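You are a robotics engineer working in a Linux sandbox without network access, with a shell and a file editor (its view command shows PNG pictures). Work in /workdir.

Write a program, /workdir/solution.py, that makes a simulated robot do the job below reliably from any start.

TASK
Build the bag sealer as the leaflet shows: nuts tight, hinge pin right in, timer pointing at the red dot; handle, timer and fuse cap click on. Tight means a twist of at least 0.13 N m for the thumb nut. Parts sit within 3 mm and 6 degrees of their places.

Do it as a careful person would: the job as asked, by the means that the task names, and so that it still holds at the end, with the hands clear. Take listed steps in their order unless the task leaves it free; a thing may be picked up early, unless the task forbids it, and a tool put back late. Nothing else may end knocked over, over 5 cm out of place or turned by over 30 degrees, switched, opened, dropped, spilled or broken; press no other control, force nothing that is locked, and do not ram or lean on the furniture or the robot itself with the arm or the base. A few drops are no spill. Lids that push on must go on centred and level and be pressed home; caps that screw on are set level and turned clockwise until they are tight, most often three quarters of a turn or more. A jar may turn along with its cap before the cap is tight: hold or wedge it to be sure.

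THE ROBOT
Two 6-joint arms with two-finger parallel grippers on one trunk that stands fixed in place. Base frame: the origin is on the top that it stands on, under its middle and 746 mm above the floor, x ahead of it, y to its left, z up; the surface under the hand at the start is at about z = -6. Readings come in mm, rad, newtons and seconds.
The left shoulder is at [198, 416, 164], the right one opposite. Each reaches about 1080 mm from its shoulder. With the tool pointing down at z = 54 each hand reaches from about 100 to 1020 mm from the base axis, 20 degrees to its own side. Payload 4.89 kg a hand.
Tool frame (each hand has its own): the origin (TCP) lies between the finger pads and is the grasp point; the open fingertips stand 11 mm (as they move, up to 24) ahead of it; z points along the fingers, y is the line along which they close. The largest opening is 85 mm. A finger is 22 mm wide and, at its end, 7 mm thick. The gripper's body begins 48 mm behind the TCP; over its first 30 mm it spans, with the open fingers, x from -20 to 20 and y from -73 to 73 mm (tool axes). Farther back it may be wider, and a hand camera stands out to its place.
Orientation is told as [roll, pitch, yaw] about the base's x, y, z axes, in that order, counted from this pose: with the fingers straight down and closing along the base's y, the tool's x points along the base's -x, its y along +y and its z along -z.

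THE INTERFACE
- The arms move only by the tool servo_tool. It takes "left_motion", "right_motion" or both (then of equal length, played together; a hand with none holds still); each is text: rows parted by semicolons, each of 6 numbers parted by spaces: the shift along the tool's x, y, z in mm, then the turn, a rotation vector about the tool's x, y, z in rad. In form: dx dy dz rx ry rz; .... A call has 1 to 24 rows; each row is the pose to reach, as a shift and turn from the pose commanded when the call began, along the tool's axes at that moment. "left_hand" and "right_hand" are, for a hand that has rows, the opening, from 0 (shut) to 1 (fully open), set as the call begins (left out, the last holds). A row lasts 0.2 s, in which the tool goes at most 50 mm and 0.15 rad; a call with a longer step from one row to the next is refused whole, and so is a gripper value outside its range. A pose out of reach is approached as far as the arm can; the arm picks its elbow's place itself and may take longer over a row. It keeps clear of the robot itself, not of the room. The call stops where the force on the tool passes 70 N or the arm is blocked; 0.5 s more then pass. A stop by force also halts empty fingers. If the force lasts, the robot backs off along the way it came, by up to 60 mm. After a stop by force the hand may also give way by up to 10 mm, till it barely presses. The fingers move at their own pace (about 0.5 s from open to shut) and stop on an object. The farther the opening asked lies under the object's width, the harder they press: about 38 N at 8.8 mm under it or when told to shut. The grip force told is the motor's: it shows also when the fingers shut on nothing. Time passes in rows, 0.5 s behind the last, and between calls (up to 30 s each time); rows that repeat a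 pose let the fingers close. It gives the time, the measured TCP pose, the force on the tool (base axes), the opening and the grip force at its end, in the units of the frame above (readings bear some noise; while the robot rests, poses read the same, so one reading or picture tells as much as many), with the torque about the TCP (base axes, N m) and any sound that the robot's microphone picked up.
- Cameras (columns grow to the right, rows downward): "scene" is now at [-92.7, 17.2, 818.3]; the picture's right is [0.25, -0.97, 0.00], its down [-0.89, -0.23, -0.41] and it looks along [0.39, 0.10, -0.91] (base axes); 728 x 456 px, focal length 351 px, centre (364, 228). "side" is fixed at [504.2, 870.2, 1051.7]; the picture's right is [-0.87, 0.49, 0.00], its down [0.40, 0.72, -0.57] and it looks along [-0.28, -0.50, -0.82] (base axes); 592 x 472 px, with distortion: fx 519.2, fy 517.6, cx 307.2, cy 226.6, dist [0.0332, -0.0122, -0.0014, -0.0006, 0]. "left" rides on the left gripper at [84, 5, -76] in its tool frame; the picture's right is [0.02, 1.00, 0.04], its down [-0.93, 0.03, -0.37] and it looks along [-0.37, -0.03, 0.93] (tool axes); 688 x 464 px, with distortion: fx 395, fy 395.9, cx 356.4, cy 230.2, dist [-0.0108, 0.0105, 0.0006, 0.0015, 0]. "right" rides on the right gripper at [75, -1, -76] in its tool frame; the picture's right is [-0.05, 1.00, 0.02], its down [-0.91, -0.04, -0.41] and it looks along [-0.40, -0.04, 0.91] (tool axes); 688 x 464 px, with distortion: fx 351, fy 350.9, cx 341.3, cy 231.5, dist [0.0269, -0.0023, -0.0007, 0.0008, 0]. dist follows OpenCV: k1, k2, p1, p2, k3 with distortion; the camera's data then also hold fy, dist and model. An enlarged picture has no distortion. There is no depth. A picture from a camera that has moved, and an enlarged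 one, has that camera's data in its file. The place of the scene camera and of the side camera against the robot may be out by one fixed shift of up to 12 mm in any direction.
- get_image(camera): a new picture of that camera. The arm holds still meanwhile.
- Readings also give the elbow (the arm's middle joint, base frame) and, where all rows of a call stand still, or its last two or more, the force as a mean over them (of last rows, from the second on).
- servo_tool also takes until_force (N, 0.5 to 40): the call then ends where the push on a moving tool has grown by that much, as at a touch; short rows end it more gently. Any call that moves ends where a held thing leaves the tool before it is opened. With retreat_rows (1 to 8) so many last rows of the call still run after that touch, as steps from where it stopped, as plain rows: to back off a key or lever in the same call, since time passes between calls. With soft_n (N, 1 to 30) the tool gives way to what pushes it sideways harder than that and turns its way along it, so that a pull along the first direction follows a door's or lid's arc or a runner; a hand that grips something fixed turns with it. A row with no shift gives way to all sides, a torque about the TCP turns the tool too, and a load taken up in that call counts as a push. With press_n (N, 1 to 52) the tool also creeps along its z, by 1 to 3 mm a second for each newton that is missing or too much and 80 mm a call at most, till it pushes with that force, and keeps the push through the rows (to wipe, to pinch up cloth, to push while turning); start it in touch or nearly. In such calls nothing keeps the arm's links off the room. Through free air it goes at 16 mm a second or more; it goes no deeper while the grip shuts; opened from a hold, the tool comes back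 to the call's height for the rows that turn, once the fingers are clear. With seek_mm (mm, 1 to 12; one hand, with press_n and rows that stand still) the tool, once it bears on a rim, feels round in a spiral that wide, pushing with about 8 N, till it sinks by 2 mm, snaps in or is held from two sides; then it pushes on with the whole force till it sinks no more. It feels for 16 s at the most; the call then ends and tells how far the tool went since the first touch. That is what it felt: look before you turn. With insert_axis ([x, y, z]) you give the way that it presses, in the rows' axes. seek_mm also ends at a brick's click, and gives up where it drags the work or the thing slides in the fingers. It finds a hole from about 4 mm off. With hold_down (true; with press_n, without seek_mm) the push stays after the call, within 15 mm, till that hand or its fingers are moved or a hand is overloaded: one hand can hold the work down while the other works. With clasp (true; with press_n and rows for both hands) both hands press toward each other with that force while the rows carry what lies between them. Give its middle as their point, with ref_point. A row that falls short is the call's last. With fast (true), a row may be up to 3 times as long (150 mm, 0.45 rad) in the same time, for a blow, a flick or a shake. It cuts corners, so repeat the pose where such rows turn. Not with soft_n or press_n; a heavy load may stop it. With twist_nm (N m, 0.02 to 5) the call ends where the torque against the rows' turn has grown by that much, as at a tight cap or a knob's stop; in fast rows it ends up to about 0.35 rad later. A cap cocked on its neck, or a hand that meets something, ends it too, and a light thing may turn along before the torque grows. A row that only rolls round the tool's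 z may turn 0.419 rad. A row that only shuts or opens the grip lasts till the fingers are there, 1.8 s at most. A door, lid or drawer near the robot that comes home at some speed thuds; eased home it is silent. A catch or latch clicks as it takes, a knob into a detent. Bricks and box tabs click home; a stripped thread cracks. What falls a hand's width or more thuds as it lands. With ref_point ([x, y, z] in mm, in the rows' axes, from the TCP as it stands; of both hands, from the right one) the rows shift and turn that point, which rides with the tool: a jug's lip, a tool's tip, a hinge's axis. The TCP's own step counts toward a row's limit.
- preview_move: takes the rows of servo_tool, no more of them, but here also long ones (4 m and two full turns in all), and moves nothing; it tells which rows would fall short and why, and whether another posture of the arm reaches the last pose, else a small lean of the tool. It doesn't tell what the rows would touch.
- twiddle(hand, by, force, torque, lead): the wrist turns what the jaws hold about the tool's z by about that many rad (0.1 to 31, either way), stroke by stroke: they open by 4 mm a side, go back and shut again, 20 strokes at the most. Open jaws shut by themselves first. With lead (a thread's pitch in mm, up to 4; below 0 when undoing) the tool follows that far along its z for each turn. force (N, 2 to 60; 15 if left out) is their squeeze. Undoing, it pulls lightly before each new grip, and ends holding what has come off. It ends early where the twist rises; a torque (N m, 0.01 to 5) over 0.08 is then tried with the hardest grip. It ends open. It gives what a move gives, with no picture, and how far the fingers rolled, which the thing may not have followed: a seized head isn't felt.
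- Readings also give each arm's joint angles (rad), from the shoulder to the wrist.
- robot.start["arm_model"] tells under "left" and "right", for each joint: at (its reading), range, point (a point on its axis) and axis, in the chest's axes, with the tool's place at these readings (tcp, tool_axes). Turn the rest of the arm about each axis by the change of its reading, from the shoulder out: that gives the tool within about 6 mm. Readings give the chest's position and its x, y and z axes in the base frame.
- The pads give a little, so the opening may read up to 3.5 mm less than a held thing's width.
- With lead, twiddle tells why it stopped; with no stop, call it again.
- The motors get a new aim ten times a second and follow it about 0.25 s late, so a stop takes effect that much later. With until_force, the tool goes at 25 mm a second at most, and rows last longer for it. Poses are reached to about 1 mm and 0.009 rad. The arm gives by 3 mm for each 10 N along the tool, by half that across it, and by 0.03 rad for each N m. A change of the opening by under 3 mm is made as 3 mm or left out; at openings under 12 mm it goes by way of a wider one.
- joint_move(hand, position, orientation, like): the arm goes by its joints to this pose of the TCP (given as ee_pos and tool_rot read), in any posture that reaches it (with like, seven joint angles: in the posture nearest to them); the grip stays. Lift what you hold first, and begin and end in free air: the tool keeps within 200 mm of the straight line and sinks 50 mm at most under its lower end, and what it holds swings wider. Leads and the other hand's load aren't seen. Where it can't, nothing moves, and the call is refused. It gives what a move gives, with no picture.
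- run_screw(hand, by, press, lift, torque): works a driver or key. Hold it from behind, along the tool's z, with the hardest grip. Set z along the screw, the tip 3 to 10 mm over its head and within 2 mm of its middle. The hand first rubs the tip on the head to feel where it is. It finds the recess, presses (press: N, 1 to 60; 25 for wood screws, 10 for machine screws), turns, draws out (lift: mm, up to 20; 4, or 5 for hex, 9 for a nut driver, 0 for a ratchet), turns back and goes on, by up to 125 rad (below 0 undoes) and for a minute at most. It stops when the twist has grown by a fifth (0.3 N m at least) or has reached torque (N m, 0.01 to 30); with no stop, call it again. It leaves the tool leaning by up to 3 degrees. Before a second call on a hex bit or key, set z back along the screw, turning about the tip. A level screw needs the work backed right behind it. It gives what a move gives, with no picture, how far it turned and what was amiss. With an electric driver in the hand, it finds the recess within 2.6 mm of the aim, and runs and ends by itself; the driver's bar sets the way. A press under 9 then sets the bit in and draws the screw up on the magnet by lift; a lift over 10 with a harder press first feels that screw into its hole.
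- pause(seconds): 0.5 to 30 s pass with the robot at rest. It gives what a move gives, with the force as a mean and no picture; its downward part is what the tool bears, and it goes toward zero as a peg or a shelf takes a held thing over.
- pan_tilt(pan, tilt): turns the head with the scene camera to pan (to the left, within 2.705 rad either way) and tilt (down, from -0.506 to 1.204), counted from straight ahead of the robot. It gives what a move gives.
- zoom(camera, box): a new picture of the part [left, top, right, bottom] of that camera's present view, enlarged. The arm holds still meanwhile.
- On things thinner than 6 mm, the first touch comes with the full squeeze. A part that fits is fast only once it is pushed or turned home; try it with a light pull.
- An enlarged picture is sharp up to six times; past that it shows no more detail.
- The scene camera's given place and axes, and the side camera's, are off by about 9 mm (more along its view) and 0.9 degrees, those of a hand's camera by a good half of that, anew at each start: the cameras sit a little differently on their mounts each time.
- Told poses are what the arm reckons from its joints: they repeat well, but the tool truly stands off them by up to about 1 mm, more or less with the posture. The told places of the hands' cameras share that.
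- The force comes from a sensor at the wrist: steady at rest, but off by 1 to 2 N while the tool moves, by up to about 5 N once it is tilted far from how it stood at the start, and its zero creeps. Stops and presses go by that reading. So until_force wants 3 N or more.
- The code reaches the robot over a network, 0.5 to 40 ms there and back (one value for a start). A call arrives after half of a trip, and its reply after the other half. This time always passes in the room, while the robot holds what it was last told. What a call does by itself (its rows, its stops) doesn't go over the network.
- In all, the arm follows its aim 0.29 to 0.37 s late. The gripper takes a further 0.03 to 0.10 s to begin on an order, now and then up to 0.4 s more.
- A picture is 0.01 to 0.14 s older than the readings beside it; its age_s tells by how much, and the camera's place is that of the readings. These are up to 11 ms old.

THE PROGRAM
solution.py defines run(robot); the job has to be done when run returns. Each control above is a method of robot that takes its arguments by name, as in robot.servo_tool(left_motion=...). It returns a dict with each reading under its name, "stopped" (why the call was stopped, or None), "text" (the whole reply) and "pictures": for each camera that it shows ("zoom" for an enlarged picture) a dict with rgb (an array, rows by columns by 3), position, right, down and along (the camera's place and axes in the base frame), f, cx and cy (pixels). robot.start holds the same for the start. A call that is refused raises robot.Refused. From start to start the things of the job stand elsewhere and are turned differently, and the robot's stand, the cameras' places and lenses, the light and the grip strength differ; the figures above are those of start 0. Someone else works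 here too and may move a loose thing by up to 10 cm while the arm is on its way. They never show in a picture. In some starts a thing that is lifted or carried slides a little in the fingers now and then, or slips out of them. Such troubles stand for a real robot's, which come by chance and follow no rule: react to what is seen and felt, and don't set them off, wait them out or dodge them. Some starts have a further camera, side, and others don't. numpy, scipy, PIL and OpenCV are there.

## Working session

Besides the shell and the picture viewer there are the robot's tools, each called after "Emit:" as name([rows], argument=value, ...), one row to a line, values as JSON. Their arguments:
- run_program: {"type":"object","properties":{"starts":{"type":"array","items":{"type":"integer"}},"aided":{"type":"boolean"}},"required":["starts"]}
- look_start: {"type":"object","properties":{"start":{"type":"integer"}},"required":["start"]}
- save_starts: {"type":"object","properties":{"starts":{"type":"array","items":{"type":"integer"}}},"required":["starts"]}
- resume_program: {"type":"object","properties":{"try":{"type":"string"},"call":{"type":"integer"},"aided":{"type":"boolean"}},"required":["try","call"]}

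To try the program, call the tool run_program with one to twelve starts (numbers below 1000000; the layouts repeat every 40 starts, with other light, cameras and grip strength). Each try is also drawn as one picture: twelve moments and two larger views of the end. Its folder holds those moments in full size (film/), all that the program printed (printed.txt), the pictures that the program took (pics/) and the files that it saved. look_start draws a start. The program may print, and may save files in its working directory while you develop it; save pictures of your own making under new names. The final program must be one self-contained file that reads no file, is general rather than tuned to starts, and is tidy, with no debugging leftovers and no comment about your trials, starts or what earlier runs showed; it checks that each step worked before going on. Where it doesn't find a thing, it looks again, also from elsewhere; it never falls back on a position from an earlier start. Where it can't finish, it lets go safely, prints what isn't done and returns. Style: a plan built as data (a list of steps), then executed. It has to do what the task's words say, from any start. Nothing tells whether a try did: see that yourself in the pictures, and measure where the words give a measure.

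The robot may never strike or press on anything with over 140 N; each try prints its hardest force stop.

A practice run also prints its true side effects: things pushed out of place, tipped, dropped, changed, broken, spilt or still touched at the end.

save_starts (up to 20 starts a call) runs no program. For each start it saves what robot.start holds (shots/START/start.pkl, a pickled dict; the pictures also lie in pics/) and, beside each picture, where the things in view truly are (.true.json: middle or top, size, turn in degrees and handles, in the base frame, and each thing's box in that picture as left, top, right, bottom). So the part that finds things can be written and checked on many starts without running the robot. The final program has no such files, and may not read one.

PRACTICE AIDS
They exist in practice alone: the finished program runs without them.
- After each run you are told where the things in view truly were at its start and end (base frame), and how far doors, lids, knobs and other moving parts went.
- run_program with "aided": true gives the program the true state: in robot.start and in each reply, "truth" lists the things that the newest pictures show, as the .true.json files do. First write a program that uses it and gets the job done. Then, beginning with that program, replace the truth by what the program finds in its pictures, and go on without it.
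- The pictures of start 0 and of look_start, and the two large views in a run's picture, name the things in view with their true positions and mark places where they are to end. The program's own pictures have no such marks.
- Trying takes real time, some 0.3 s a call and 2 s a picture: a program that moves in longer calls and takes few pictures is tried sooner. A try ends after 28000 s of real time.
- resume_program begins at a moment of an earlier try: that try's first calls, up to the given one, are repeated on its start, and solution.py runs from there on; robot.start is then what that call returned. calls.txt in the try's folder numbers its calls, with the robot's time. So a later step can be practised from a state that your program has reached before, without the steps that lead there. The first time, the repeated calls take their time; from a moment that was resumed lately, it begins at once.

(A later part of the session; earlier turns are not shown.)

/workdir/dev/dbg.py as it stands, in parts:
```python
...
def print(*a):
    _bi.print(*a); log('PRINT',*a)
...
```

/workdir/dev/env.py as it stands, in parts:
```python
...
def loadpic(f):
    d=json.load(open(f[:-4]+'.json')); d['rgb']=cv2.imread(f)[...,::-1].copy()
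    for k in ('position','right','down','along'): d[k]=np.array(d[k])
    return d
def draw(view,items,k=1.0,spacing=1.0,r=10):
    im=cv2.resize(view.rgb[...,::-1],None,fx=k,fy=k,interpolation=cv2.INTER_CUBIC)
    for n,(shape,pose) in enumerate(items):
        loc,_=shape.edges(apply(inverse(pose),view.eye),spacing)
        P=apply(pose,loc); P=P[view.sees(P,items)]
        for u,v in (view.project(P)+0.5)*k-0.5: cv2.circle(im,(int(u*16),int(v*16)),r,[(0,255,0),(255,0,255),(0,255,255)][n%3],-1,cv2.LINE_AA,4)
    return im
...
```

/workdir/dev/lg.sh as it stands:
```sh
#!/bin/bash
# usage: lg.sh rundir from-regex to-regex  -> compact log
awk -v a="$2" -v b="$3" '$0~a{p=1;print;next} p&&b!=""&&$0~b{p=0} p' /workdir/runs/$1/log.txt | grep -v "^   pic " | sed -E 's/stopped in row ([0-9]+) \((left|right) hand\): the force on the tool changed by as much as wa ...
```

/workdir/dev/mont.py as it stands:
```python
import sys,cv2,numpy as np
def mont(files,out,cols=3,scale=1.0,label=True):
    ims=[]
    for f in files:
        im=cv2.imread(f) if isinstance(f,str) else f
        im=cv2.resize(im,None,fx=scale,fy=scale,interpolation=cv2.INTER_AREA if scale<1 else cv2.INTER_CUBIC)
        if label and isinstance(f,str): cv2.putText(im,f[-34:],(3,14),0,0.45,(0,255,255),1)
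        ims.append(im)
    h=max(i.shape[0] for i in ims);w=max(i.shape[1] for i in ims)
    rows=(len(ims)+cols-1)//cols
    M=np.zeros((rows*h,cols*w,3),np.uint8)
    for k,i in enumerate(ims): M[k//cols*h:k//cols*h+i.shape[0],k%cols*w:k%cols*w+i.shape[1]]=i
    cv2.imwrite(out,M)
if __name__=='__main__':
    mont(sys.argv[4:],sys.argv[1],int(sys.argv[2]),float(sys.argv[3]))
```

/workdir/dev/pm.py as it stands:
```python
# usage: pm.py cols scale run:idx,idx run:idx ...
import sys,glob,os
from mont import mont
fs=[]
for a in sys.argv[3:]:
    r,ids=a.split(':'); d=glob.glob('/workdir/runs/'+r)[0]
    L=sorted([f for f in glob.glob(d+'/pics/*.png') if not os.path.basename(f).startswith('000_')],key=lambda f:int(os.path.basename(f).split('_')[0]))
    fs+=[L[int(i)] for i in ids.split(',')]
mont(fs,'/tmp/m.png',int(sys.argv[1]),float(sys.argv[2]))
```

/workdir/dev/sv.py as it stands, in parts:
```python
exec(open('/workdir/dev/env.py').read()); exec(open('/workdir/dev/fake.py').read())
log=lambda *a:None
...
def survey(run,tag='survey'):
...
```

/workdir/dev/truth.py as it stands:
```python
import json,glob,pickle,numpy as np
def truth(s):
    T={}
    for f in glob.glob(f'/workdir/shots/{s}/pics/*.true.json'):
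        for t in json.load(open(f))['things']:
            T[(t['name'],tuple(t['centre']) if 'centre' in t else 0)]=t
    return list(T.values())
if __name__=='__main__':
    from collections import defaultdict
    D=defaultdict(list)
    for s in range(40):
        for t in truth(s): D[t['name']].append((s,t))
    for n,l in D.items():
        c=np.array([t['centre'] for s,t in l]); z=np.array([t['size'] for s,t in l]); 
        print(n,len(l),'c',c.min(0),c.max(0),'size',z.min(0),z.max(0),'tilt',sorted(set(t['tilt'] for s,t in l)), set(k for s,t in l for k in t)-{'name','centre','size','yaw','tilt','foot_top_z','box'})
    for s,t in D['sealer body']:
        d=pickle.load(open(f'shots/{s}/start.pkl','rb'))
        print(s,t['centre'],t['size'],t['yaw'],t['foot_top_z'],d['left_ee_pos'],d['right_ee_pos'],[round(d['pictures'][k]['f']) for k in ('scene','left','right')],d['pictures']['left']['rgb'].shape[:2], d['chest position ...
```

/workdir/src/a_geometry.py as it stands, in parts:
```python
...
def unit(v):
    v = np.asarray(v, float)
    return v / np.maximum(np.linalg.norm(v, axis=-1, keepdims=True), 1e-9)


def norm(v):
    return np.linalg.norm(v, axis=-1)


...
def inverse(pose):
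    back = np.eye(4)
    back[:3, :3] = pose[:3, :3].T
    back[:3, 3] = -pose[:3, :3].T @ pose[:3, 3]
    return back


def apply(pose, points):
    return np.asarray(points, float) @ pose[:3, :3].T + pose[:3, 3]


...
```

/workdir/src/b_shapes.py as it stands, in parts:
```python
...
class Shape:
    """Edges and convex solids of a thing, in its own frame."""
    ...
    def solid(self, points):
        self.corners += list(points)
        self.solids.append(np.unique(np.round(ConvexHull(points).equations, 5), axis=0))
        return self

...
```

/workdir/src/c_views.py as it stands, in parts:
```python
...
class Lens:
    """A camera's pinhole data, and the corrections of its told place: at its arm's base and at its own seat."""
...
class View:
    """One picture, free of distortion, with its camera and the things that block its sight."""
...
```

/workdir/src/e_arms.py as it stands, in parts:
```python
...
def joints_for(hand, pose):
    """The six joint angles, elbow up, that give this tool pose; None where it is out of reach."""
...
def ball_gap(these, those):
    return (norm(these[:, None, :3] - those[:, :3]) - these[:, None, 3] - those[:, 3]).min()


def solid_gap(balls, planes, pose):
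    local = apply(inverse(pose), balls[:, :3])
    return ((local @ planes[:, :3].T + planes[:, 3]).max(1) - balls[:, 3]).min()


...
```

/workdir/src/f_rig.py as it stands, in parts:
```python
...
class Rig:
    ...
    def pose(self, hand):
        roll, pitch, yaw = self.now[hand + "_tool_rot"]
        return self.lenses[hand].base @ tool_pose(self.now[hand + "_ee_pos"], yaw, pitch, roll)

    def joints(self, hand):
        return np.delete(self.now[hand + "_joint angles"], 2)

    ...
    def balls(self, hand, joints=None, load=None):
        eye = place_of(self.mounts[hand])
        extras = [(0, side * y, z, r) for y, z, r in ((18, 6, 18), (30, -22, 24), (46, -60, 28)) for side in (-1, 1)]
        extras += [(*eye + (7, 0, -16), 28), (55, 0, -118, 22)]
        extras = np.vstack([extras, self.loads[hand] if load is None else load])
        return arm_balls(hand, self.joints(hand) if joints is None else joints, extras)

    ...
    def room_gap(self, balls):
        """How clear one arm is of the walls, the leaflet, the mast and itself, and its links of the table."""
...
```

Emit:
run_program(starts=[7,130,11,28,3,24], aided=true)

```text
start 7: the program ran to its end; ended at 5 s after 6 calls; force stops 0; side effects: none; picture: runs/014_start7/film.png
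truly, at the start (base frame, mm): sealer body middle [228.0, -40.0, 48.0], turned -66.0 degrees; insulating bar middle [360.0, -282.0, 21.0], turned 6.0 degrees; heating strip middle [275.0, 159.0, 18.0], turned -161.0 degrees; non-stick cover middle [343.0, -351.0, 18.0], turned -4.0 degrees; clamp strip middle [260.0, 244.0, 19.0], turned 21.0 degrees; clamp strip middle [264.0, 202.0, 19.0], turned 11.0 degrees; ceramic fuse middle [253.0, 301.0, 23.0], turned -126.0 degrees; pressure arm middle [333.0, -436.0, 33.0], turned -4.0 degrees; hinge pin middle [380.0, 295.0, 15.0], turned -80.0 degrees; thumb nut middle [116.0, 181.0, 5.0], turned 91.0 degrees; thumb nut middle [127.0, 303.0, 14.0], turned -31.0 degrees; thumb nut middle [175.0, 279.0, 14.0], turned -56.0 degrees; thumb nut middle [195.0, 314.0, 14.0], turned -69.0 degrees; fuse cap middle [163.0, 323.0, 20.0], turned 57.0 degrees; timer knob middle [349.0, 327.0, 17.0], turned -69.0 degrees; arm handle middle [392.0, 384.0, 23.0], turned 41.0 degrees
truly, at the end (base frame, mm): sealer body middle [228.0, -40.0, 48.0], turned -66.0 degrees; insulating bar middle [360.0, -282.0, 21.0], turned 6.0 degrees; heating strip middle [275.0, 159.0, 18.0], turned -161.0 degrees; non-stick cover middle [343.0, -351.0, 18.0], turned -4.0 degrees; clamp strip middle [260.0, 244.0, 19.0], turned 21.0 degrees; clamp strip middle [264.0, 202.0, 19.0], turned 11.0 degrees; ceramic fuse middle [253.0, 301.0, 23.0], turned -126.0 degrees; pressure arm middle [333.0, -436.0, 33.0], turned -4.0 degrees; hinge pin middle [380.0, 295.0, 15.0], turned -80.0 degrees; thumb nut middle [116.0, 181.0, 5.0], turned 91.0 degrees; thumb nut middle [127.0, 303.0, 14.0], turned -31.0 degrees; thumb nut middle [175.0, 279.0, 14.0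], turned -56.0 degrees; thumb nut middle [195.0, 314.0, 14.0], turned -69.0 degrees; fuse cap middle [163.0, 323.0, 20.0], turned 57.0 degrees; timer knob middle [349.0, 327.0, 17.0], turned -69.0 degrees; arm handle middle [392.0, 384.0, 23.0], turned 41.0 degrees

start 130: the program ran to its end; ended at 5 s after 6 calls; force stops 0; side effects: none; picture: runs/014_start130/film.png
truly, at the start (base frame, mm): sealer body middle [317.0, -69.0, 46.0], turned 71.0 degrees; insulating bar middle [394.0, -268.0, 18.0], turned 20.0 degrees; heating strip middle [256.0, 149.0, 14.0], turned -169.0 degrees; non-stick cover middle [395.0, -349.0, 14.0], turned 12.0 degrees; clamp strip middle [241.0, 235.0, 15.0], turned -166.0 degrees; clamp strip middle [249.0, 187.0, 15.0], turned 16.0 degrees; ceramic fuse middle [214.0, 283.0, 20.0], turned 128.0 degrees; pressure arm middle [371.0, -519.0, 11.0], turned 37.0 degrees; hinge pin middle [360.0, 294.0, 11.0], turned -79.0 degrees; thumb nut middle [139.0, 263.0, 10.0], turned -143.0 degrees; thumb nut middle [89.0, 311.0, 10.0], turned 132.0 degrees; thumb nut middle [266.0, 297.0, 10.0], turned 75.0 degrees; thumb nut middle [177.0, 345.0, 10.0], turned 7.0 degrees; fuse cap middle [105.0, 192.0, 16.0], turned -126.0 degrees; timer knob middle [375.0, 243.0, 13.0], turned -54.0 degrees; arm handle middle [224.0, 314.0, 20.0], turned 118.0 degrees
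truly, at the end (base frame, mm): sealer body middle [317.0, -69.0, 46.0], turned 71.0 degrees; insulating bar middle [394.0, -268.0, 18.0], turned 20.0 degrees; heating strip middle [256.0, 149.0, 14.0], turned -169.0 degrees; non-stick cover middle [395.0, -349.0, 14.0], turned 12.0 degrees; clamp strip middle [241.0, 235.0, 15.0], turned -166.0 degrees; clamp strip middle [249.0, 187.0, 15.0], turned 16.0 degrees; ceramic fuse middle [214.0, 283.0, 20.0], turned 128.0 degrees; pressure arm middle [371.0, -519.0, 11.0], turned 37.0 degrees; hinge pin middle [360.0, 294.0, 11.0], turned -79.0 degrees; thumb nut middle [139.0, 263.0, 10.0], turned -143.0 degrees; thumb nut middle [89.0, 311.0, 10.0], turned 132.0 degrees; thumb nut middle [266.0, 297.0, 10.0], turned 75.0 degrees; thumb nut middle [177.0, 345.0, 10.0], turned 7.0 degrees; fuse cap middle [105.0, 192.0, 16.0], turned -126.0 degrees; timer knob middle [375.0, 243.0, 13.0], turned -54.0 degrees; arm handle middle [224.0, 314.0, 20.0], turned 118.0 degrees

start 11: the program ran to its end; ended at 5 s after 6 calls; force stops 0; side effects: none; picture: runs/014_start11/film.png
truly, at the start (base frame, mm): sealer body middle [442.0, 88.0, 46.0], turned 101.0 degrees; insulating bar middle [319.0, -150.0, 18.0], turned 172.0 degrees; heating strip middle [371.0, 295.0, 17.0], turned -12.0 degrees; non-stick cover middle [301.0, -232.0, 17.0], turned 7.0 degrees; clamp strip middle [384.0, 379.0, 17.0], turned 4.0 degrees; clamp strip middle [381.0, 336.0, 17.0], turned 173.0 degrees; ceramic fuse middle [375.0, 407.0, 22.0], turned -60.0 degrees; pressure arm middle [383.0, -385.0, 13.0], turned -28.0 degrees; hinge pin middle [511.0, 398.0, 13.0], turned -96.0 degrees; thumb nut middle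 [276.0, 422.0, 12.0], turned -142.0 degrees; thumb nut middle [293.0, 508.0, 12.0], turned 78.0 degrees; thumb nut middle [336.0, 435.0, 12.0], turned -68.0 degrees; thumb nut middle [379.0, 478.0, 12.0], turned 148.0 degrees; fuse cap middle [428.0, 421.0, 18.0], turned 152.0 degrees; timer knob middle [514.0, 359.0, 15.0], turned -155.0 degrees; arm handle middle [530.0, 285.0, 22.0], turned -108.0 degrees
truly, at the end (base frame, mm): sealer body middle [442.0, 88.0, 46.0], turned 101.0 degrees; insulating bar middle [319.0, -150.0, 18.0], turned 172.0 degrees; heating strip middle [371.0, 295.0, 17.0], turned -12.0 degrees; non-stick cover middle [301.0, -232.0, 17.0], turned 7.0 degrees; clamp strip middle [384.0, 379.0, 17.0], turned 4.0 degrees; clamp strip middle [381.0, 336.0, 17.0], turned 173.0 degrees; ceramic fuse middle [375.0, 407.0, 22.0], turned -60.0 degrees; pressure arm middle [383.0, -385.0, 13.0], turned -28.0 degrees; hinge pin middle [511.0, 398.0, 13.0], turned -96.0 degrees; thumb nut middle [276.0, 422.0, 12.0], turned -142.0 degrees; thumb nut middle [293.0, 508.0, 12.0], turned 78.0 degrees; thumb nut middle [336.0, 435.0, 12.0], turned -68.0 degrees; thumb nut middle [379.0, 478.0, 12.0], turned 148.0 degrees; fuse cap middle [428.0, 421.0, 18.0], turned 152.0 degrees; timer knob middle [514.0, 359.0, 15.0], turned -155.0 degrees; arm handle middle [530.0, 285.0, 22.0], turned -108.0 degrees

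start 28: the program ran to its end; ended at 5 s after 6 calls; force stops 0; side effects: none; picture: runs/014_start28/film.png
truly, at the start (base frame, mm): sealer body middle [286.0, 105.0, 40.0], turned 66.0 degrees; insulating bar middle [231.0, -94.0, 13.0], turned 162.0 degrees; heating strip middle [378.0, 330.0, 10.0], turned 167.0 degrees; non-stick cover middle [215.0, -159.0, 10.0], turned -14.0 degrees; clamp strip middle [399.0, 407.0, 11.0], turned 166.0 degrees; clamp strip middle [390.0, 367.0, 11.0], turned 169.0 degrees; ceramic fuse middle [390.0, 444.0, 15.0], turned 5.0 degrees; pressure arm middle [191.0, -239.0, 25.0], turned -14.0 degrees; hinge pin middle [527.0, 412.0, 7.0], turned -103.0 degrees; thumb nut middle [312.0, 490.0, 6.0], turned 44.0 degrees; thumb nut middle [261.0, 512.0, -3.0], turned 55.0 degrees; thumb nut middle [341.0, 477.0, 6.0], turned 122.0 degrees; thumb nut middle [357.0, 537.0, 6.0], turned -170.0 degrees; fuse cap middle [221.0, 394.0, 1.0], turned -107.0 degrees; timer knob middle [310.0, 308.0, 0.0], turned 82.0 degrees; arm handle middle [511.0, 323.0, 15.0], turned 106.0 degrees
truly, at the end (base frame, mm): sealer body middle [286.0, 105.0, 40.0], turned 66.0 degrees; insulating bar middle [231.0, -94.0, 13.0], turned 162.0 degrees; heating strip middle [378.0, 330.0, 10.0], turned 167.0 degrees; non-stick cover middle [215.0, -159.0, 10.0], turned -14.0 degrees; clamp strip middle [399.0, 407.0, 11.0], turned 166.0 degrees; clamp strip middle [390.0, 367.0, 11.0], turned 169.0 degrees; ceramic fuse middle [390.0, 444.0, 15.0], turned 5.0 degrees; pressure arm middle [191.0, -239.0, 25.0], turned -14.0 degrees; hinge pin middle [527.0, 412.0, 7.0], turned -103.0 degrees; thumb nut middle [312.0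, 490.0, 6.0], turned 44.0 degrees; thumb nut middle [261.0, 512.0, -3.0], turned 55.0 degrees; thumb nut middle [341.0, 477.0, 6.0], turned 122.0 degrees; thumb nut middle [357.0, 537.0, 6.0], turned -170.0 degrees; fuse cap middle [221.0, 394.0, 1.0], turned -107.0 degrees; timer knob middle [310.0, 308.0, 0.0], turned 82.0 degrees; arm handle middle [511.0, 323.0, 15.0], turned 106.0 degrees

start 3: the program ran to its end; ended at 5 s after 6 calls; force stops 0; side effects: none; picture: runs/014_start3/film.png
truly, at the start (base frame, mm): sealer body middle [371.0, 7.0, 46.0], turned 127.0 degrees; insulating bar middle [318.0, -198.0, 19.0], turned 173.0 degrees; heating strip middle [400.0, 218.0, 16.0], turned 163.0 degrees; non-stick cover middle [309.0, -287.0, 16.0], turned -17.0 degrees; clamp strip middle [425.0, 297.0, 16.0], turned -16.0 degrees; clamp strip middle [414.0, 258.0, 16.0], turned 163.0 degrees; ceramic fuse middle [435.0, 327.0, 21.0], turned -20.0 degrees; pressure arm middle [356.0, -414.0, 27.0], turned -41.0 degrees; hinge pin middle [557.0, 294.0, 12.0], turned -107.0 degrees; thumb nut middle [246.0, 330.0, 3.0], turned 107.0 degrees; thumb nut middle [276.0, 448.0, 3.0], turned 6.0 degrees; thumb nut middle [379.0, 351.0, 12.0], turned 176.0 degrees; thumb nut middle [381.0, 417.0, 12.0], turned 155.0 degrees; fuse cap middle [566.0, 416.0, 9.0], turned 48.0 degrees; timer knob middle [543.0, 349.0, 14.0], turned 126.0 degrees; arm handle middle [555.0, 198.0, 21.0], turned 114.0 degrees
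truly, at the end (base frame, mm): sealer body middle [371.0, 7.0, 46.0], turned 127.0 degrees; insulating bar middle [318.0, -198.0, 19.0], turned 173.0 degrees; heating strip middle [400.0, 218.0, 16.0], turned 163.0 degrees; non-stick cover middle [309.0, -287.0, 16.0], turned -17.0 degrees; clamp strip middle [425.0, 297.0, 16.0], turned -16.0 degrees; clamp strip middle [414.0, 258.0, 16.0], turned 163.0 degrees; ceramic fuse middle [435.0, 327.0, 21.0], turned -20.0 degrees; pressure arm middle [356.0, -414.0, 27.0], turned -41.0 degrees; hinge pin middle [557.0, 294.0, 12.0], turned -107.0 degrees; thumb nut middle [246.0, 330.0, 3.0], turned 107.0 degrees; thumb nut middle [276.0, 448.0, 3.0], turned 6.0 degrees; thumb nut middle [379.0, 351.0, 12.0], turned 176.0 degrees; thumb nut middle [381.0, 417.0, 12.0], turned 155.0 degrees; fuse cap middle [566.0, 416.0, 9.0], turned 48.0 degrees; timer knob middle [543.0, 349.0, 14.0], turned 126.0 degrees; arm handle middle [555.0, 198.0, 21.0], turned 114.0 degrees

start 24: the program ran to its end; ended at 5 s after 6 calls; force stops 0; side effects: none; picture: runs/014_start24/film.png
truly, at the start (base frame, mm): sealer body middle [356.0, 97.0, 44.0], turned -82.0 degrees; insulating bar middle [267.0, -186.0, 17.0], turned -10.0 degrees; heating strip middle [349.0, 279.0, 14.0], turned 168.0 degrees; non-stick cover middle [277.0, -246.0, 14.0], turned -6.0 degrees; clamp strip middle [355.0, 367.0, 14.0], turned 178.0 degrees; clamp strip middle [353.0, 327.0, 14.0], turned 178.0 degrees; ceramic fuse middle [341.0, 415.0, 19.0], turned 17.0 degrees; pressure arm middle [264.0, -330.0, 28.0], turned -6.0 degrees; hinge pin middle [479.0, 394.0, 10.0], turned -93.0 degrees; thumb nut middle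 [221.0, 399.0, 9.0], turned 122.0 degrees; thumb nut middle [248.0, 478.0, 9.0], turned -111.0 degrees; thumb nut middle [364.0, 443.0, 9.0], turned -104.0 degrees; thumb nut middle [294.0, 476.0, 9.0], turned -63.0 degrees; fuse cap middle [491.0, 328.0, 15.0], turned 21.0 degrees; timer knob middle [433.0, 425.0, 12.0], turned -155.0 degrees; arm handle middle [396.0, 514.0, 10.0], turned -15.0 degrees
truly, at the end (base frame, mm): sealer body middle [356.0, 97.0, 44.0], turned -82.0 degrees; insulating bar middle [267.0, -186.0, 17.0], turned -10.0 degrees; heating strip middle [349.0, 279.0, 14.0], turned 168.0 degrees; non-stick cover middle [277.0, -246.0, 14.0], turned -6.0 degrees; clamp strip middle [355.0, 367.0, 14.0], turned 178.0 degrees; clamp strip middle [353.0, 327.0, 14.0], turned 178.0 degrees; ceramic fuse middle [341.0, 415.0, 19.0], turned 17.0 degrees; pressure arm middle [264.0, -330.0, 28.0], turned -6.0 degrees; hinge pin middle [479.0, 394.0, 10.0], turned -93.0 degrees; thumb nut middle [221.0, 399.0, 9.0], turned 122.0 degrees; thumb nut middle [248.0, 478.0, 9.0], turned -111.0 degrees; thumb nut middle [364.0, 443.0, 9.0], turned -104.0 degrees; thumb nut middle [294.0, 476.0, 9.0], turned -63.0 degrees; fuse cap middle [491.0, 328.0, 15.0], turned 21.0 degrees; timer knob middle [433.0, 425.0, 12.0], turned -155.0 degrees; arm handle middle [396.0, 514.0, 10.0], turned -15.0 degrees
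```

View /tmp/m.png

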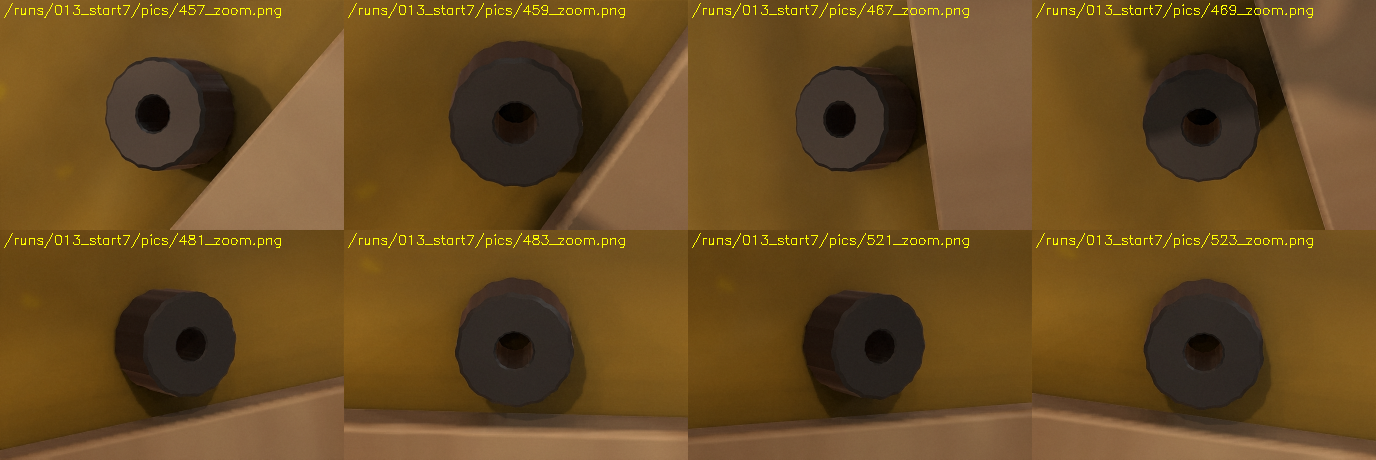

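```bash
cd /workdir/dev; python3 pm.py 3 0.62 014_start7:0,1,2 014_start130:0,1,2 014_start11:0,1,2 014_start28:0,1,2 014_start3:0,1,2 014_start24:0,1,2; ls ../runs/014_start7/pics
```

```text
000_left.json
000_left.png
000_right.json
000_right.png
000_scene.json
000_scene.png
000_side.json
000_side.png
002_scene.json
002_scene.png
004_scene.json
004_scene.png
006_scene.json
006_scene.png
```

View /tmp/m.png

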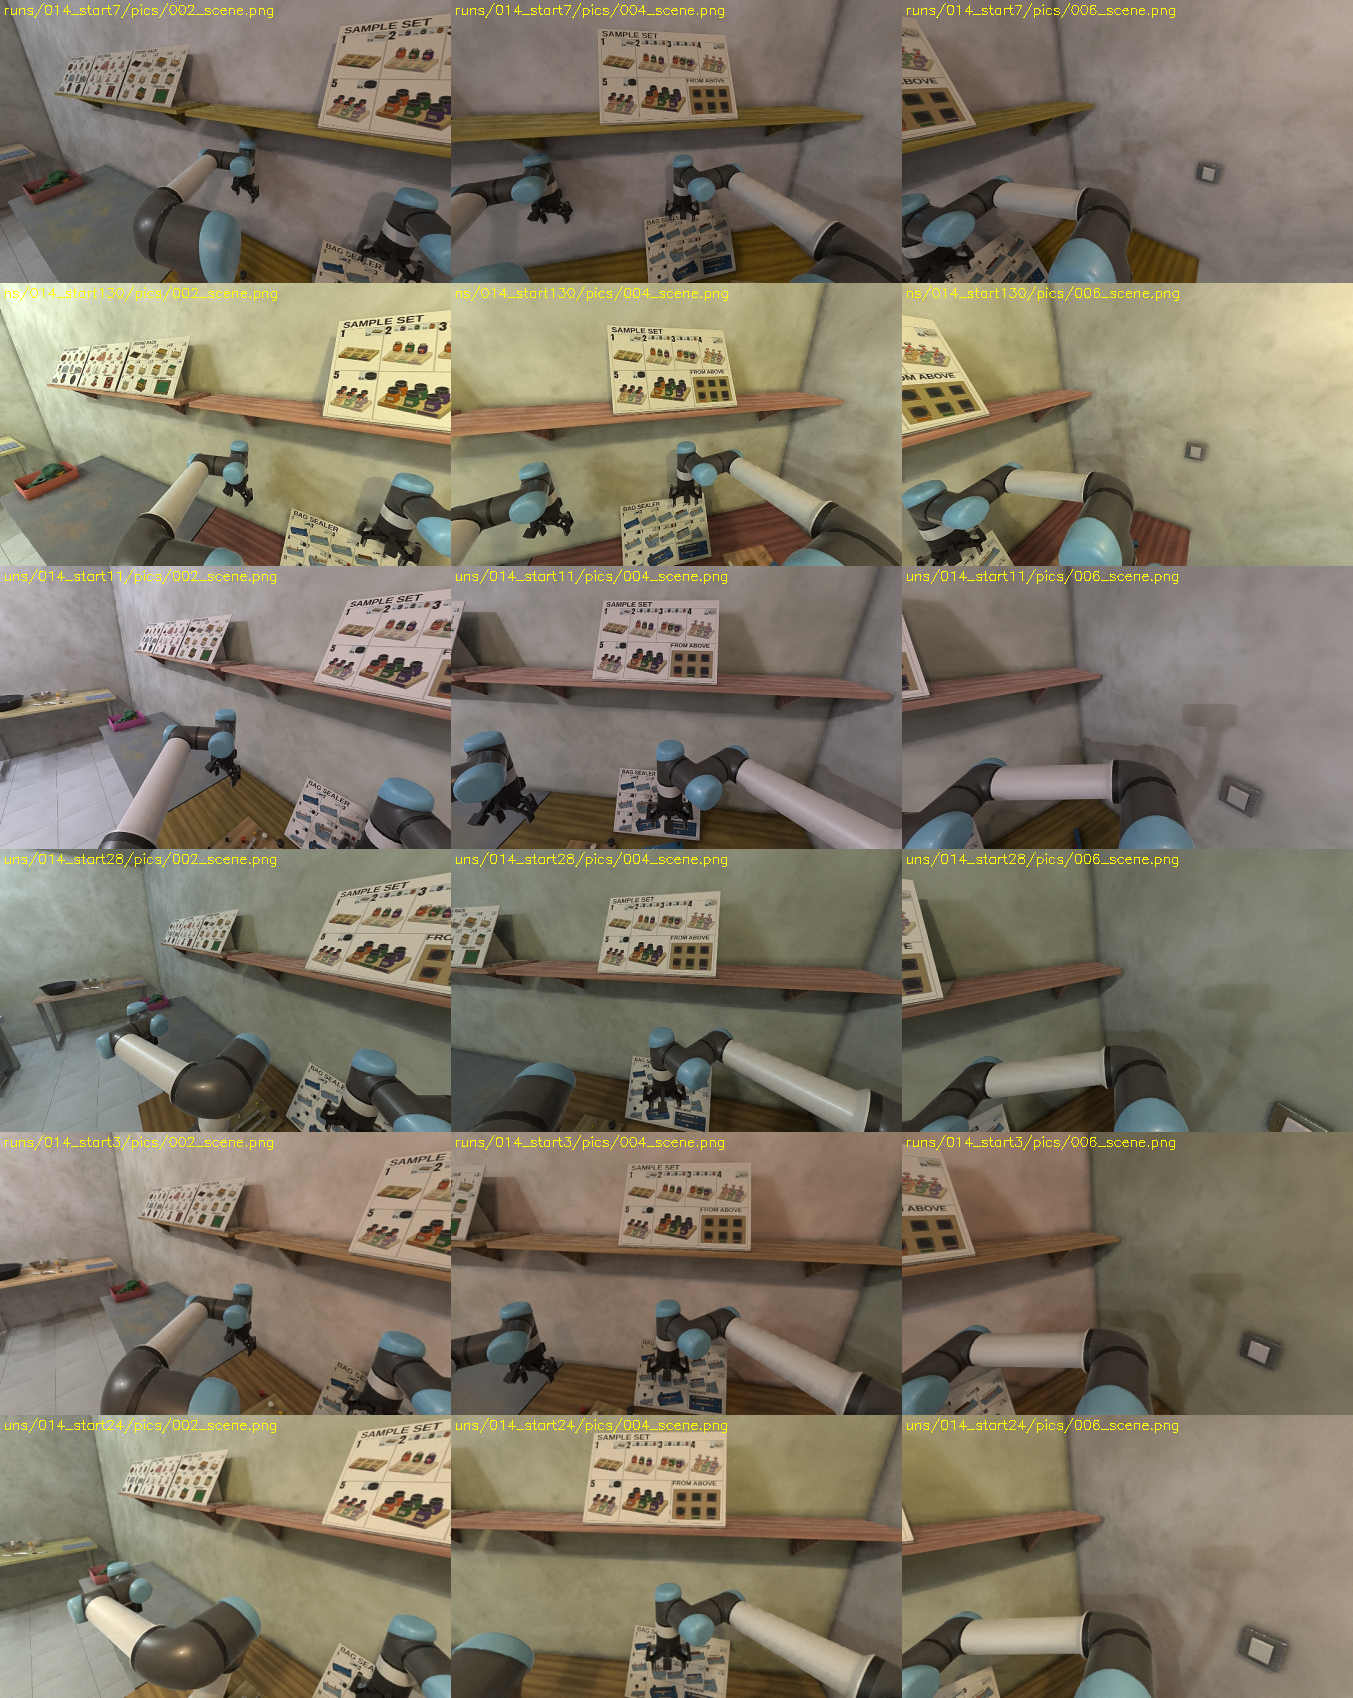

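```bash
cd /workdir/dev; cat > t33.py <<'E'
exec(open('/workdir/dev/env.py').read())
S=(7,130,11,28,3,24); V={}; T={}
for s in S:
    T[s]=pickle.load(open(f'../runs/013_start{s}/meta.pkl','rb'))['table']
    for i,n in enumerate(('002','004','006')):
        p=loadpic(f'../runs/014_start{s}/pics/{n}_scene.png'); V[s,i]=View(p,Lens(p))
def tri(L):
    A=np.zeros((3,3)); b=np.zeros(3); R=[]
    for u,v in L:
        s=S[int(v//283)]; i=int(u//451); px=np.array([u-451*i,v-283*S.index(s)])/0.62; w=V[s,i]
        d=unit(w.pose[:3,:3]@np.r_[(px-w.centre)/w.focal,1]); d=T[s][:3,:3].T@d; e=apply(inverse(T[s]),w.eye)
        M=np.eye(3)-np.outer(d,d); A+=M; b+=M@e; R.append((M,e))
    x=np.linalg.solve(A,b); return x,[round(float(norm(M@(x-e)))) for M,e in R]
print('shelf right front top',tri([(864,116),(1094,103),(843,401),(1091,392),(893,694),(1101,676),(1122,969),(1120,1238),(1102,1517)]))
print('switch',tri([(1209,173),(1196,452),(1238,797),(1259,1351),(1261,1649)]))
sh=Shape().box((-250,0),(-700,700),(700,722))
for y in (-467,467): sh.box((-190,0),(y-10,y+10),(640,700))
ims=[]
for s in (7,11,28):
    for i in (0,1):
        v=V[s,i]; ims.append(draw(v,[(sh,T[s])],1.0,12,14))
cv2.imwrite('/tmp/m.png',np.vstack([np.hstack(ims[i:i+2]) for i in (0,2,4)]))
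for s in (11,):
    print(apply(inverse(T[11]),[[704,297,273]]))
E
python3 t33.py
```

```text
shelf right front top (array([-202.06, -706.77,  754.68]), [19, 21, 17, 19, 11, 4, 12, 9, 22])
switch (array([-775.36, -723.21,  501.57]), [18, 14, 11, 11, 15])
[[-111.06  253.58  274.47]]
```

View /tmp/m.png

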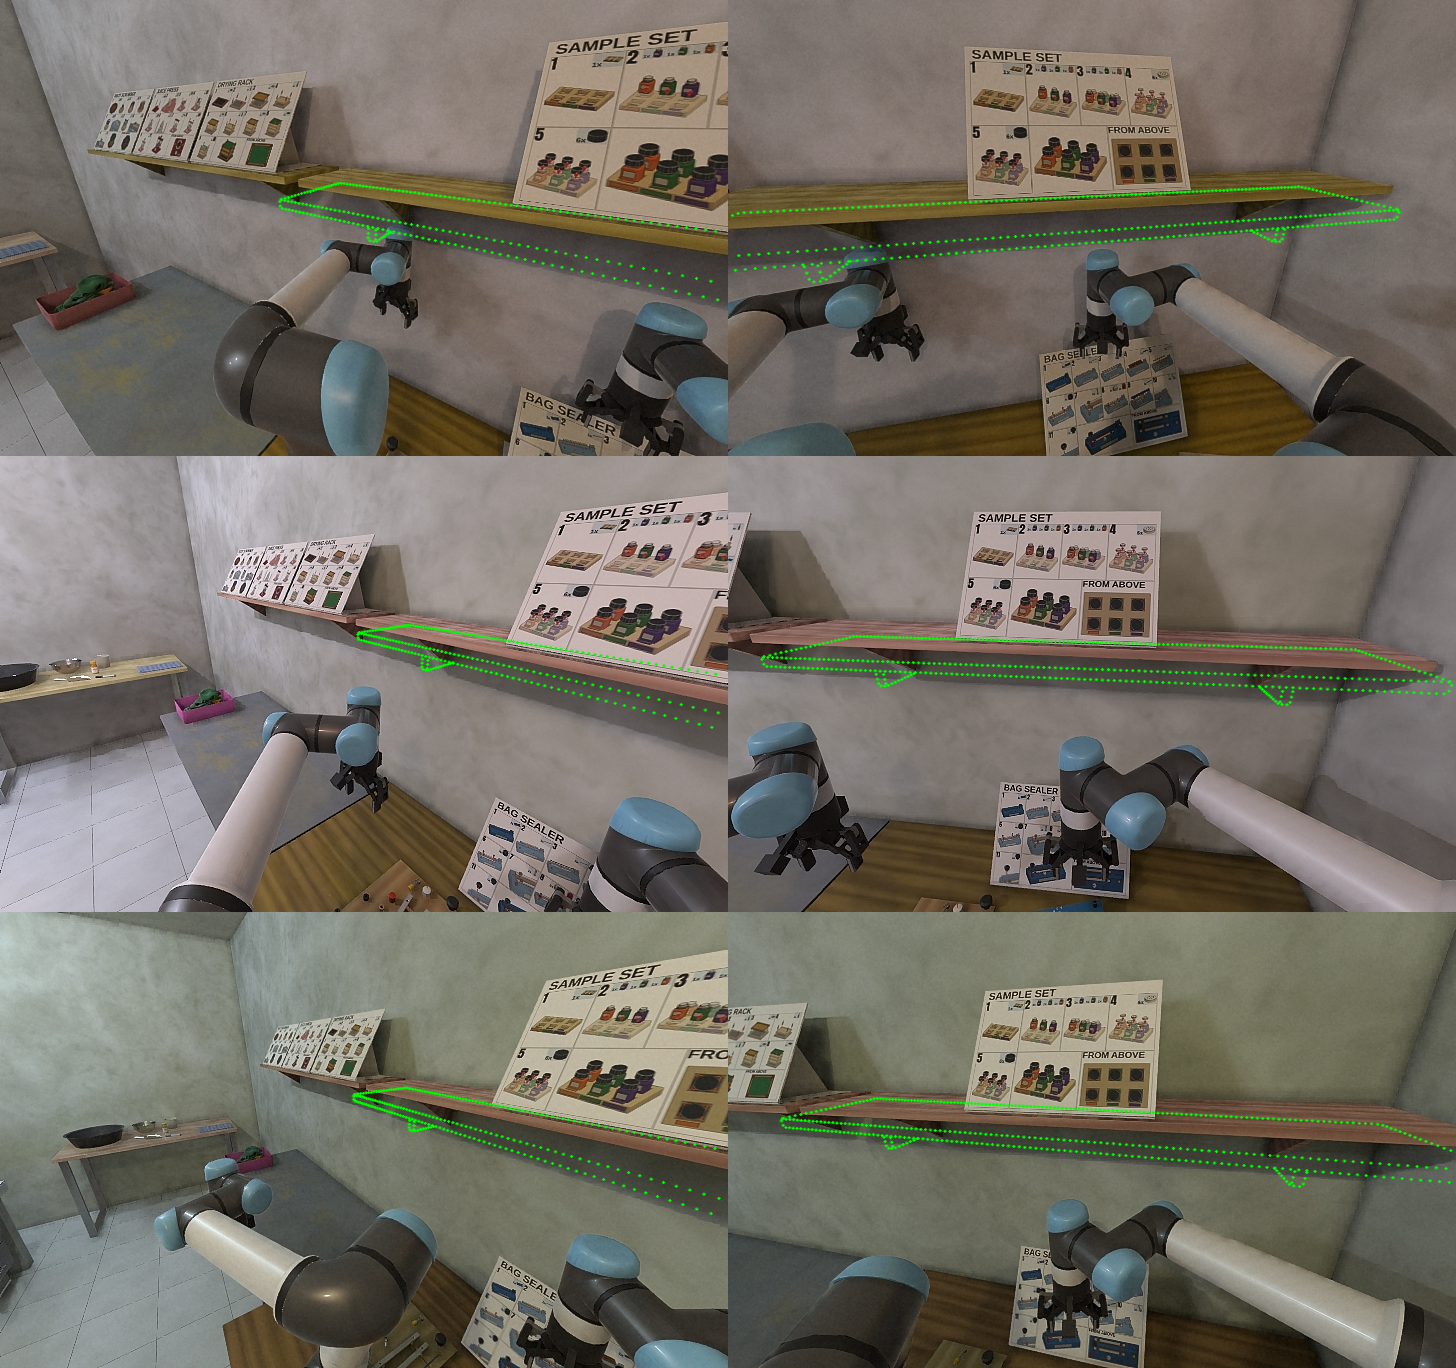

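```bash
cd /workdir/dev; cat fake.py; W=200 ./lg.sh 013_start11 "^======= 12" "^======= 13" | head -42; cat > t34.py <<'E'
exec(open('/workdir/dev/sv.py').read())
m,b,V=survey('013_start11','none'); rig=b.rig
x=[x for x in m['meta'] if x['call']==862][0]; rig.now=x['now']
L=rig.balls('left'); R=rig.balls('right')
print(rig.joints('left'),joints_for('left',rig.pose('left')))
print('room',rig.room_gap(L),'leaf',solid_gap(L,LEAFLET_STAND.solids[0],rig.leaflet),'other',ball_gap(L,R))
print(np.c_[apply(inverse(rig.leaflet),L[:,:3]),apply(inverse(rig.table),L[:,:3]),L[:,3]][28:])
p=loadpic('../runs/014_start11/pics/004_scene.png'); v=View(p,Lens(p)); p=loadpic('../runs/014_start11/pics/000_scene.png'); w=View(p,Lens(p))
LEAFLET.solid(LEAFLET_STAND.corners+np.array([30,0,0]))
tb=Shape().box((-800,0),(-700,700),(-20,0))
cv2.imwrite('/tmp/m.png',np.hstack([draw(u,[(LEAFLET,rig.leaflet),(tb,rig.table)],1.0,10,14) for u in (v,w)]))
E
python3 t34.py
```

```text
# kinematic stand-in for the robot (no pictures, no contacts)
class Fake:
    class Refused(Exception): pass
    def __init__(s,n): s.start=loadstart(n); s.now=dict(s.start); s.t=0
    def P(s,h): r=s.now[h+'_tool_rot']; return tool_pose(s.now[h+'_ee_pos'],r[2],r[1],r[0])
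    def servo_tool(s,**a):
        s.now=dict(s.now,stopped=None,text='')
        for h in HANDS:
            if h+'_motion' in a:
                rows=np.array([r.split() for r in a[h+'_motion'].split(';')],float); s.t+=0.2*len(rows)+0.5
                assert len(rows)<=24
                last=np.eye(4)
                for r in rows:
                    Q=shift(*r[:3])@turn(r[3:]); d=inverse(last)@Q; last=Q
                    assert norm(place_of(d))<=50 and norm(turn_of(d))<=0.1501,(r,)
                Q=s.P(h)@last; s.now[h+'_ee_pos']=place_of(Q); s.now[h+'_tool_rot']=Rotation.from_matrix((Q@DOWN)[:3,:3]).as_euler('xyz')
                q=joints_for(h,Q); assert q is not None; s.now[h+'_joint angles']=np.insert(q,2,0)
                if h+'_hand' in a: s.now[h+'_finger_gap']=max(85*a[h+'_hand'],getattr(s,'width',0)-1.5)
        return s.now
    def zoom(s,camera,box): return dict(s.now,pictures={'zoom':s.start['pictures'][camera]})
    def get_image(s,camera): return dict(s.now,pictures={camera:s.start['pictures'][camera]})
_tr=Rig.travel
def _travel(self,hand,goal,*a,**k):
    c=self.route(hand,goal)
    if c[0]<0: print('\n   ROUTE',hand,round(c[0],1),place_of(self.pose(hand)),self.joints(hand),place_of(goal),joints_for(hand,goal),round(self.ease(hand,[goal])))
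    return _tr(self,hand,goal,*a,**k)
Rig.travel=_travel
======= 12 pressure arm t 1721.9 call 842 real 4156
misfit [-276.11  211.45  -63.42 -632.46   40.92  -71.89] [ 48.48 -96.42 -98.22]
misfit [-276.11  211.45  -63.42 -632.46   40.92  -71.89] [ 48.48 -96.42 -98.22]
choice pressure arm 500.0 None 0 None
choice pressure arm 20.716 right 39 (array([-30.8 ,  -7.23,  14.82]), array([ 0., -1.,  0.]))
#843 t=1730.1 hand=60.0 r n=24 p=[401.1,-325.1,111.8] r=[-0.491,0.037,-0.484] F=[0.0,-0.7,1.9] gap=60.3/0.1 
#844 t=1731.4 hand=60.0 r n=2 p=[401.2,-326.3,113.2] r=[-0.491,0.037,-0.484] F=[0.0,-0.6,1.1] gap=60.3/0.2 
#848 t=1734.1 r n=5 p=[361.0,-366.5,84.7] r=[0.005,0.038,-0.483] F=[1.0,-0.7,1.2] gap=60.3/0.1 
pick fit 0.651 0.331 1729 [ 0.25 -0.2   0.44  0.05  0.1  -0.03] z 15.193 sag 0.0
#851 t=1736.6 hand=39.0 r n=1 p=[360.6,-366.6,50.5] r=[0.003,0.038,-0.483] F=[0.9,-1.2,1.5] gap=39.1/0.0 
#852 t=1737.8 r n=2 p=[360.6,-366.6,50.5] r=[0.003,0.038,-0.483] F=[1.0,-1.3,1.4] gap=39.1/0.0 
#853 t=1739.0 r n=2 p=[360.6,-368.0,50.4] r=[0.005,0.038,-0.483] F=[0.3,-0.8,1.5] gap=39.1/0.0 
#854 t=1740.3 r n=2 p=[360.7,-367.5,50.4] r=[0.002,0.042,-0.484] F=[0.7,0.0,1.4] gap=39.1/0.1 
#855 t=1742.2 until_force=4.5 r n=5 p=[359.9,-367.6,31.1] r=[0.002,0.042,-0.484] F=[1.2,-1.4,1.7] gap=39.1/0.0 
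#856 t=1743.8 hand=20.65 r n=3 p=[359.9,-367.6,31.2] r=[0.002,0.043,-0.483] F=[1.4,-1.0,1.4] gap=29.6/37.1 
#857 t=1746.1 until_force=9 r n=5 p=[359.8,-367.3,66.8] r=[0.002,0.043,-0.483] F=[1.2,-1.2,0.1] gap=29.6/37.0 
handing (array([397.38, 112.75, 155.42]), 2.093723261435704, np.float64(18.74098471216972))
#858 t=1749.1 l n=8 p=[539.2,261.4,275.7] r=[0.002,-0.002,-2.047] F=[0.0,-0.5,-1.5] gap=0.0/35.0 
#859 t=1754.8 r n=24 p=[412.1,86.4,178.4] r=[-0.789,0.006,2.089] F=[2.0,-1.4,-0.1] gap=29.6/37.2 
#860 t=1756.0 r n=2 p=[412.2,86.1,178.6] r=[-0.789,0.006,2.091] F=[2.1,-1.3,-0.4] gap=29.6/37.2 
#861 t=1761.4 hand=60.0 l n=22 p=[502.1,183.5,203.6] r=[-1.282,-0.003,-1.056] F=[0.0,1.4,-0.1] gap=60.0/0.1 the left wrist leant on something, up to 16 N
#865 t=1764.1 l n=5 p=[441.7,167.2,220.3] r=[-0.777,-0.007,-1.06] F=[-0.3,0.6,-0.4] gap=60.0/0.1 the left wrist leant on something, up to 5 N
pick fit 0.854 0.537 1154 [ 0.72 -1.67  0.22 -0.97  0.98  0.04] z 157.939 sag 0.0
#868 t=1766.6 hand=30.0 l n=1 p=[428.4,158.0,203.0] r=[-0.803,-0.01,-1.059] F=[-0.7,0.6,0.1] gap=29.9/0.0 
#869 t=1767.9 l n=2 p=[428.4,158.0,203.0] r=[-0.803,-0.01,-1.059] F=[-0.6,0.7,0.2] gap=29.9/0.0 
#870 t=1769.1 l n=2 p=[428.4,158.1,202.9] r=[-0.803,-0.011,-1.051] F=[-0.1,0.6,0.1] gap=29.9/0.0 
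#871 t=1770.4 l n=2 p=[428.4,158.0,202.8] r=[-0.803,-0.011,-1.051] F=[-0.7,0.4,0.1] gap=29.9/0.0 
#872 t=1771.6 l n=2 p=[428.3,158.0,202.7] r=[-0.803,-0.011,-1.051] F=[0.3,1.1,0.1] gap=29.9/0.1 
#873 t=1772.8 l n=2 p=[428.3,158.0,203.4] r=[-0.803,-0.011,-1.051] F=[0.4,0.6,-0.1] gap=29.9/0.1 
#874 t=1775.5 until_force=4.5 l n=9 p=[408.5,146.2,181.2] r=[-0.803,-0.011,-1.051] F=[-0.9,0.9,0.9] gap=29.9/0.0 
#875 t=1777.1 hand=9.46 l n=3 p=[408.7,146.3,181.4] r=[-0.803,-0.009,-1.056] F=[-0.1,1.7,0.9] gap=18.8/35.9 
#876 t=1778.8 hand=37.0 r n=3 p=[412.3,86.0,178.6] r=[-0.789,0.007,2.087] F=[1.4,-1.2,1.6] gap=36.8/0.1 
#877 t=1780.8 r n=6 p=[369.0,61.3,227.2] r=[-0.789,0.007,2.087] F=[1.0,-1.7,2.1] gap=36.8/0.0 
#878 t=1783.1 until_force=9 l n=4 p=[408.3,146.0,217.4] r=[-0.803,-0.009,-1.058] F=[-0.7,1.0,-2.2] gap=18.8/36.2 
#879 t=1788.1 r n=20 p=[561.1,-386.2,277.1] r=[-0.002,-0.007,1.117] F=[0.4,-1.0,1.0] gap=36.8/0.0 
#880 t=1790.6 l n=8 p=[416.9,106.3,154.0] r=[0.004,-0.004,-1.384] F=[-0.1,0.6,-1.9] gap=18.3/35.7 
#881 t=1795.8 hand=85.0 r n=21 p=[518.4,68.0,297.1] r=[0.0,-0.295,3.14] F=[1.3,-1.0,2.4] gap=85.3/0.1 
body right 0.664 1833 [-0.63 -0.93 -1.03 -0.02 -0.02 -0.06]
body left 0.7 234 [ 0.03 -0.27  0.11  0.    0.   -0.01]
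part 0.838 0.516 1786 [ 1.07  0.13 -0.86  0.09  0.04  0.23] 0.0
#889 t=1800.6 l n=3 p=[416.9,104.5,132.4] r=[0.002,-0.004,-1.382] F=[-0.1,0.4,-1.9] gap=18.3/35.3 
body right 0.605 1589 [-0.6  -0.52 -0.94 -0.02 -0.02 -0.06]
[-0.02  0.61  1.33  0.7   1.1  -1.42] [-0.02  0.61  1.34  0.7   1.09 -1.42]
room 18.64142866163101 leaf 18.64142866163101 other 75.563448755571
[[  -5.87  329.61  390.68 -205.87  369.61  387.15   44.  ]
 [  39.26  336.03  372.72 -160.74  376.03  369.19   44.  ]
 [  36.59  354.84  372.72 -163.41  394.84  369.19   48.  ]
 [  43.44  306.65  372.72 -156.56  346.65  369.19   48.  ]
 [  50.29  258.47  372.72 -149.71  298.47  369.19   48.  ]
 [  57.13  210.29  372.72 -142.87  250.29  369.19   48.  ]
 [  51.41  209.48  389.77 -148.59  249.48  386.24   48.  ]
 [  70.16  212.14  333.89 -129.84  252.14  330.36   48.  ]
 [  88.91  214.81  278.01 -111.09  254.81  274.48   48.  ]
 [ 102.77  225.09  283.15  -97.23  265.09  279.62   46.  ]
 [  70.44  201.1   271.16 -129.56  241.1   267.63   46.  ]
 [  38.12  177.11  259.17 -161.88  217.11  255.64   46.  ]
 [   5.8   153.12  247.18 -194.2   193.12  243.65   46.  ]
 [ -26.53  129.14  235.19 -226.53  169.14  231.66   46.  ]
 [-106.12   70.16  224.46 -306.12  110.16  220.93   18.  ]
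 [ -97.78   76.17  189.96 -297.78  116.17  186.43   18.  ]
 [ -87.35   84.15  243.95 -287.35  124.15  240.43   24.  ]
 [ -73.45   94.17  186.45 -273.45  134.17  182.92   24.  ]
 [ -61.81  103.18  270.14 -261.81  143.18  266.61   28.  ]
 [ -40.5   118.54  181.97 -240.5   158.54  178.44   28.  ]
 [ -79.75  200.9   235.49 -279.75  240.9   231.96   28.  ]
 [ -39.24  188.19  242.4  -239.24  228.19  238.88   22.  ]]
```

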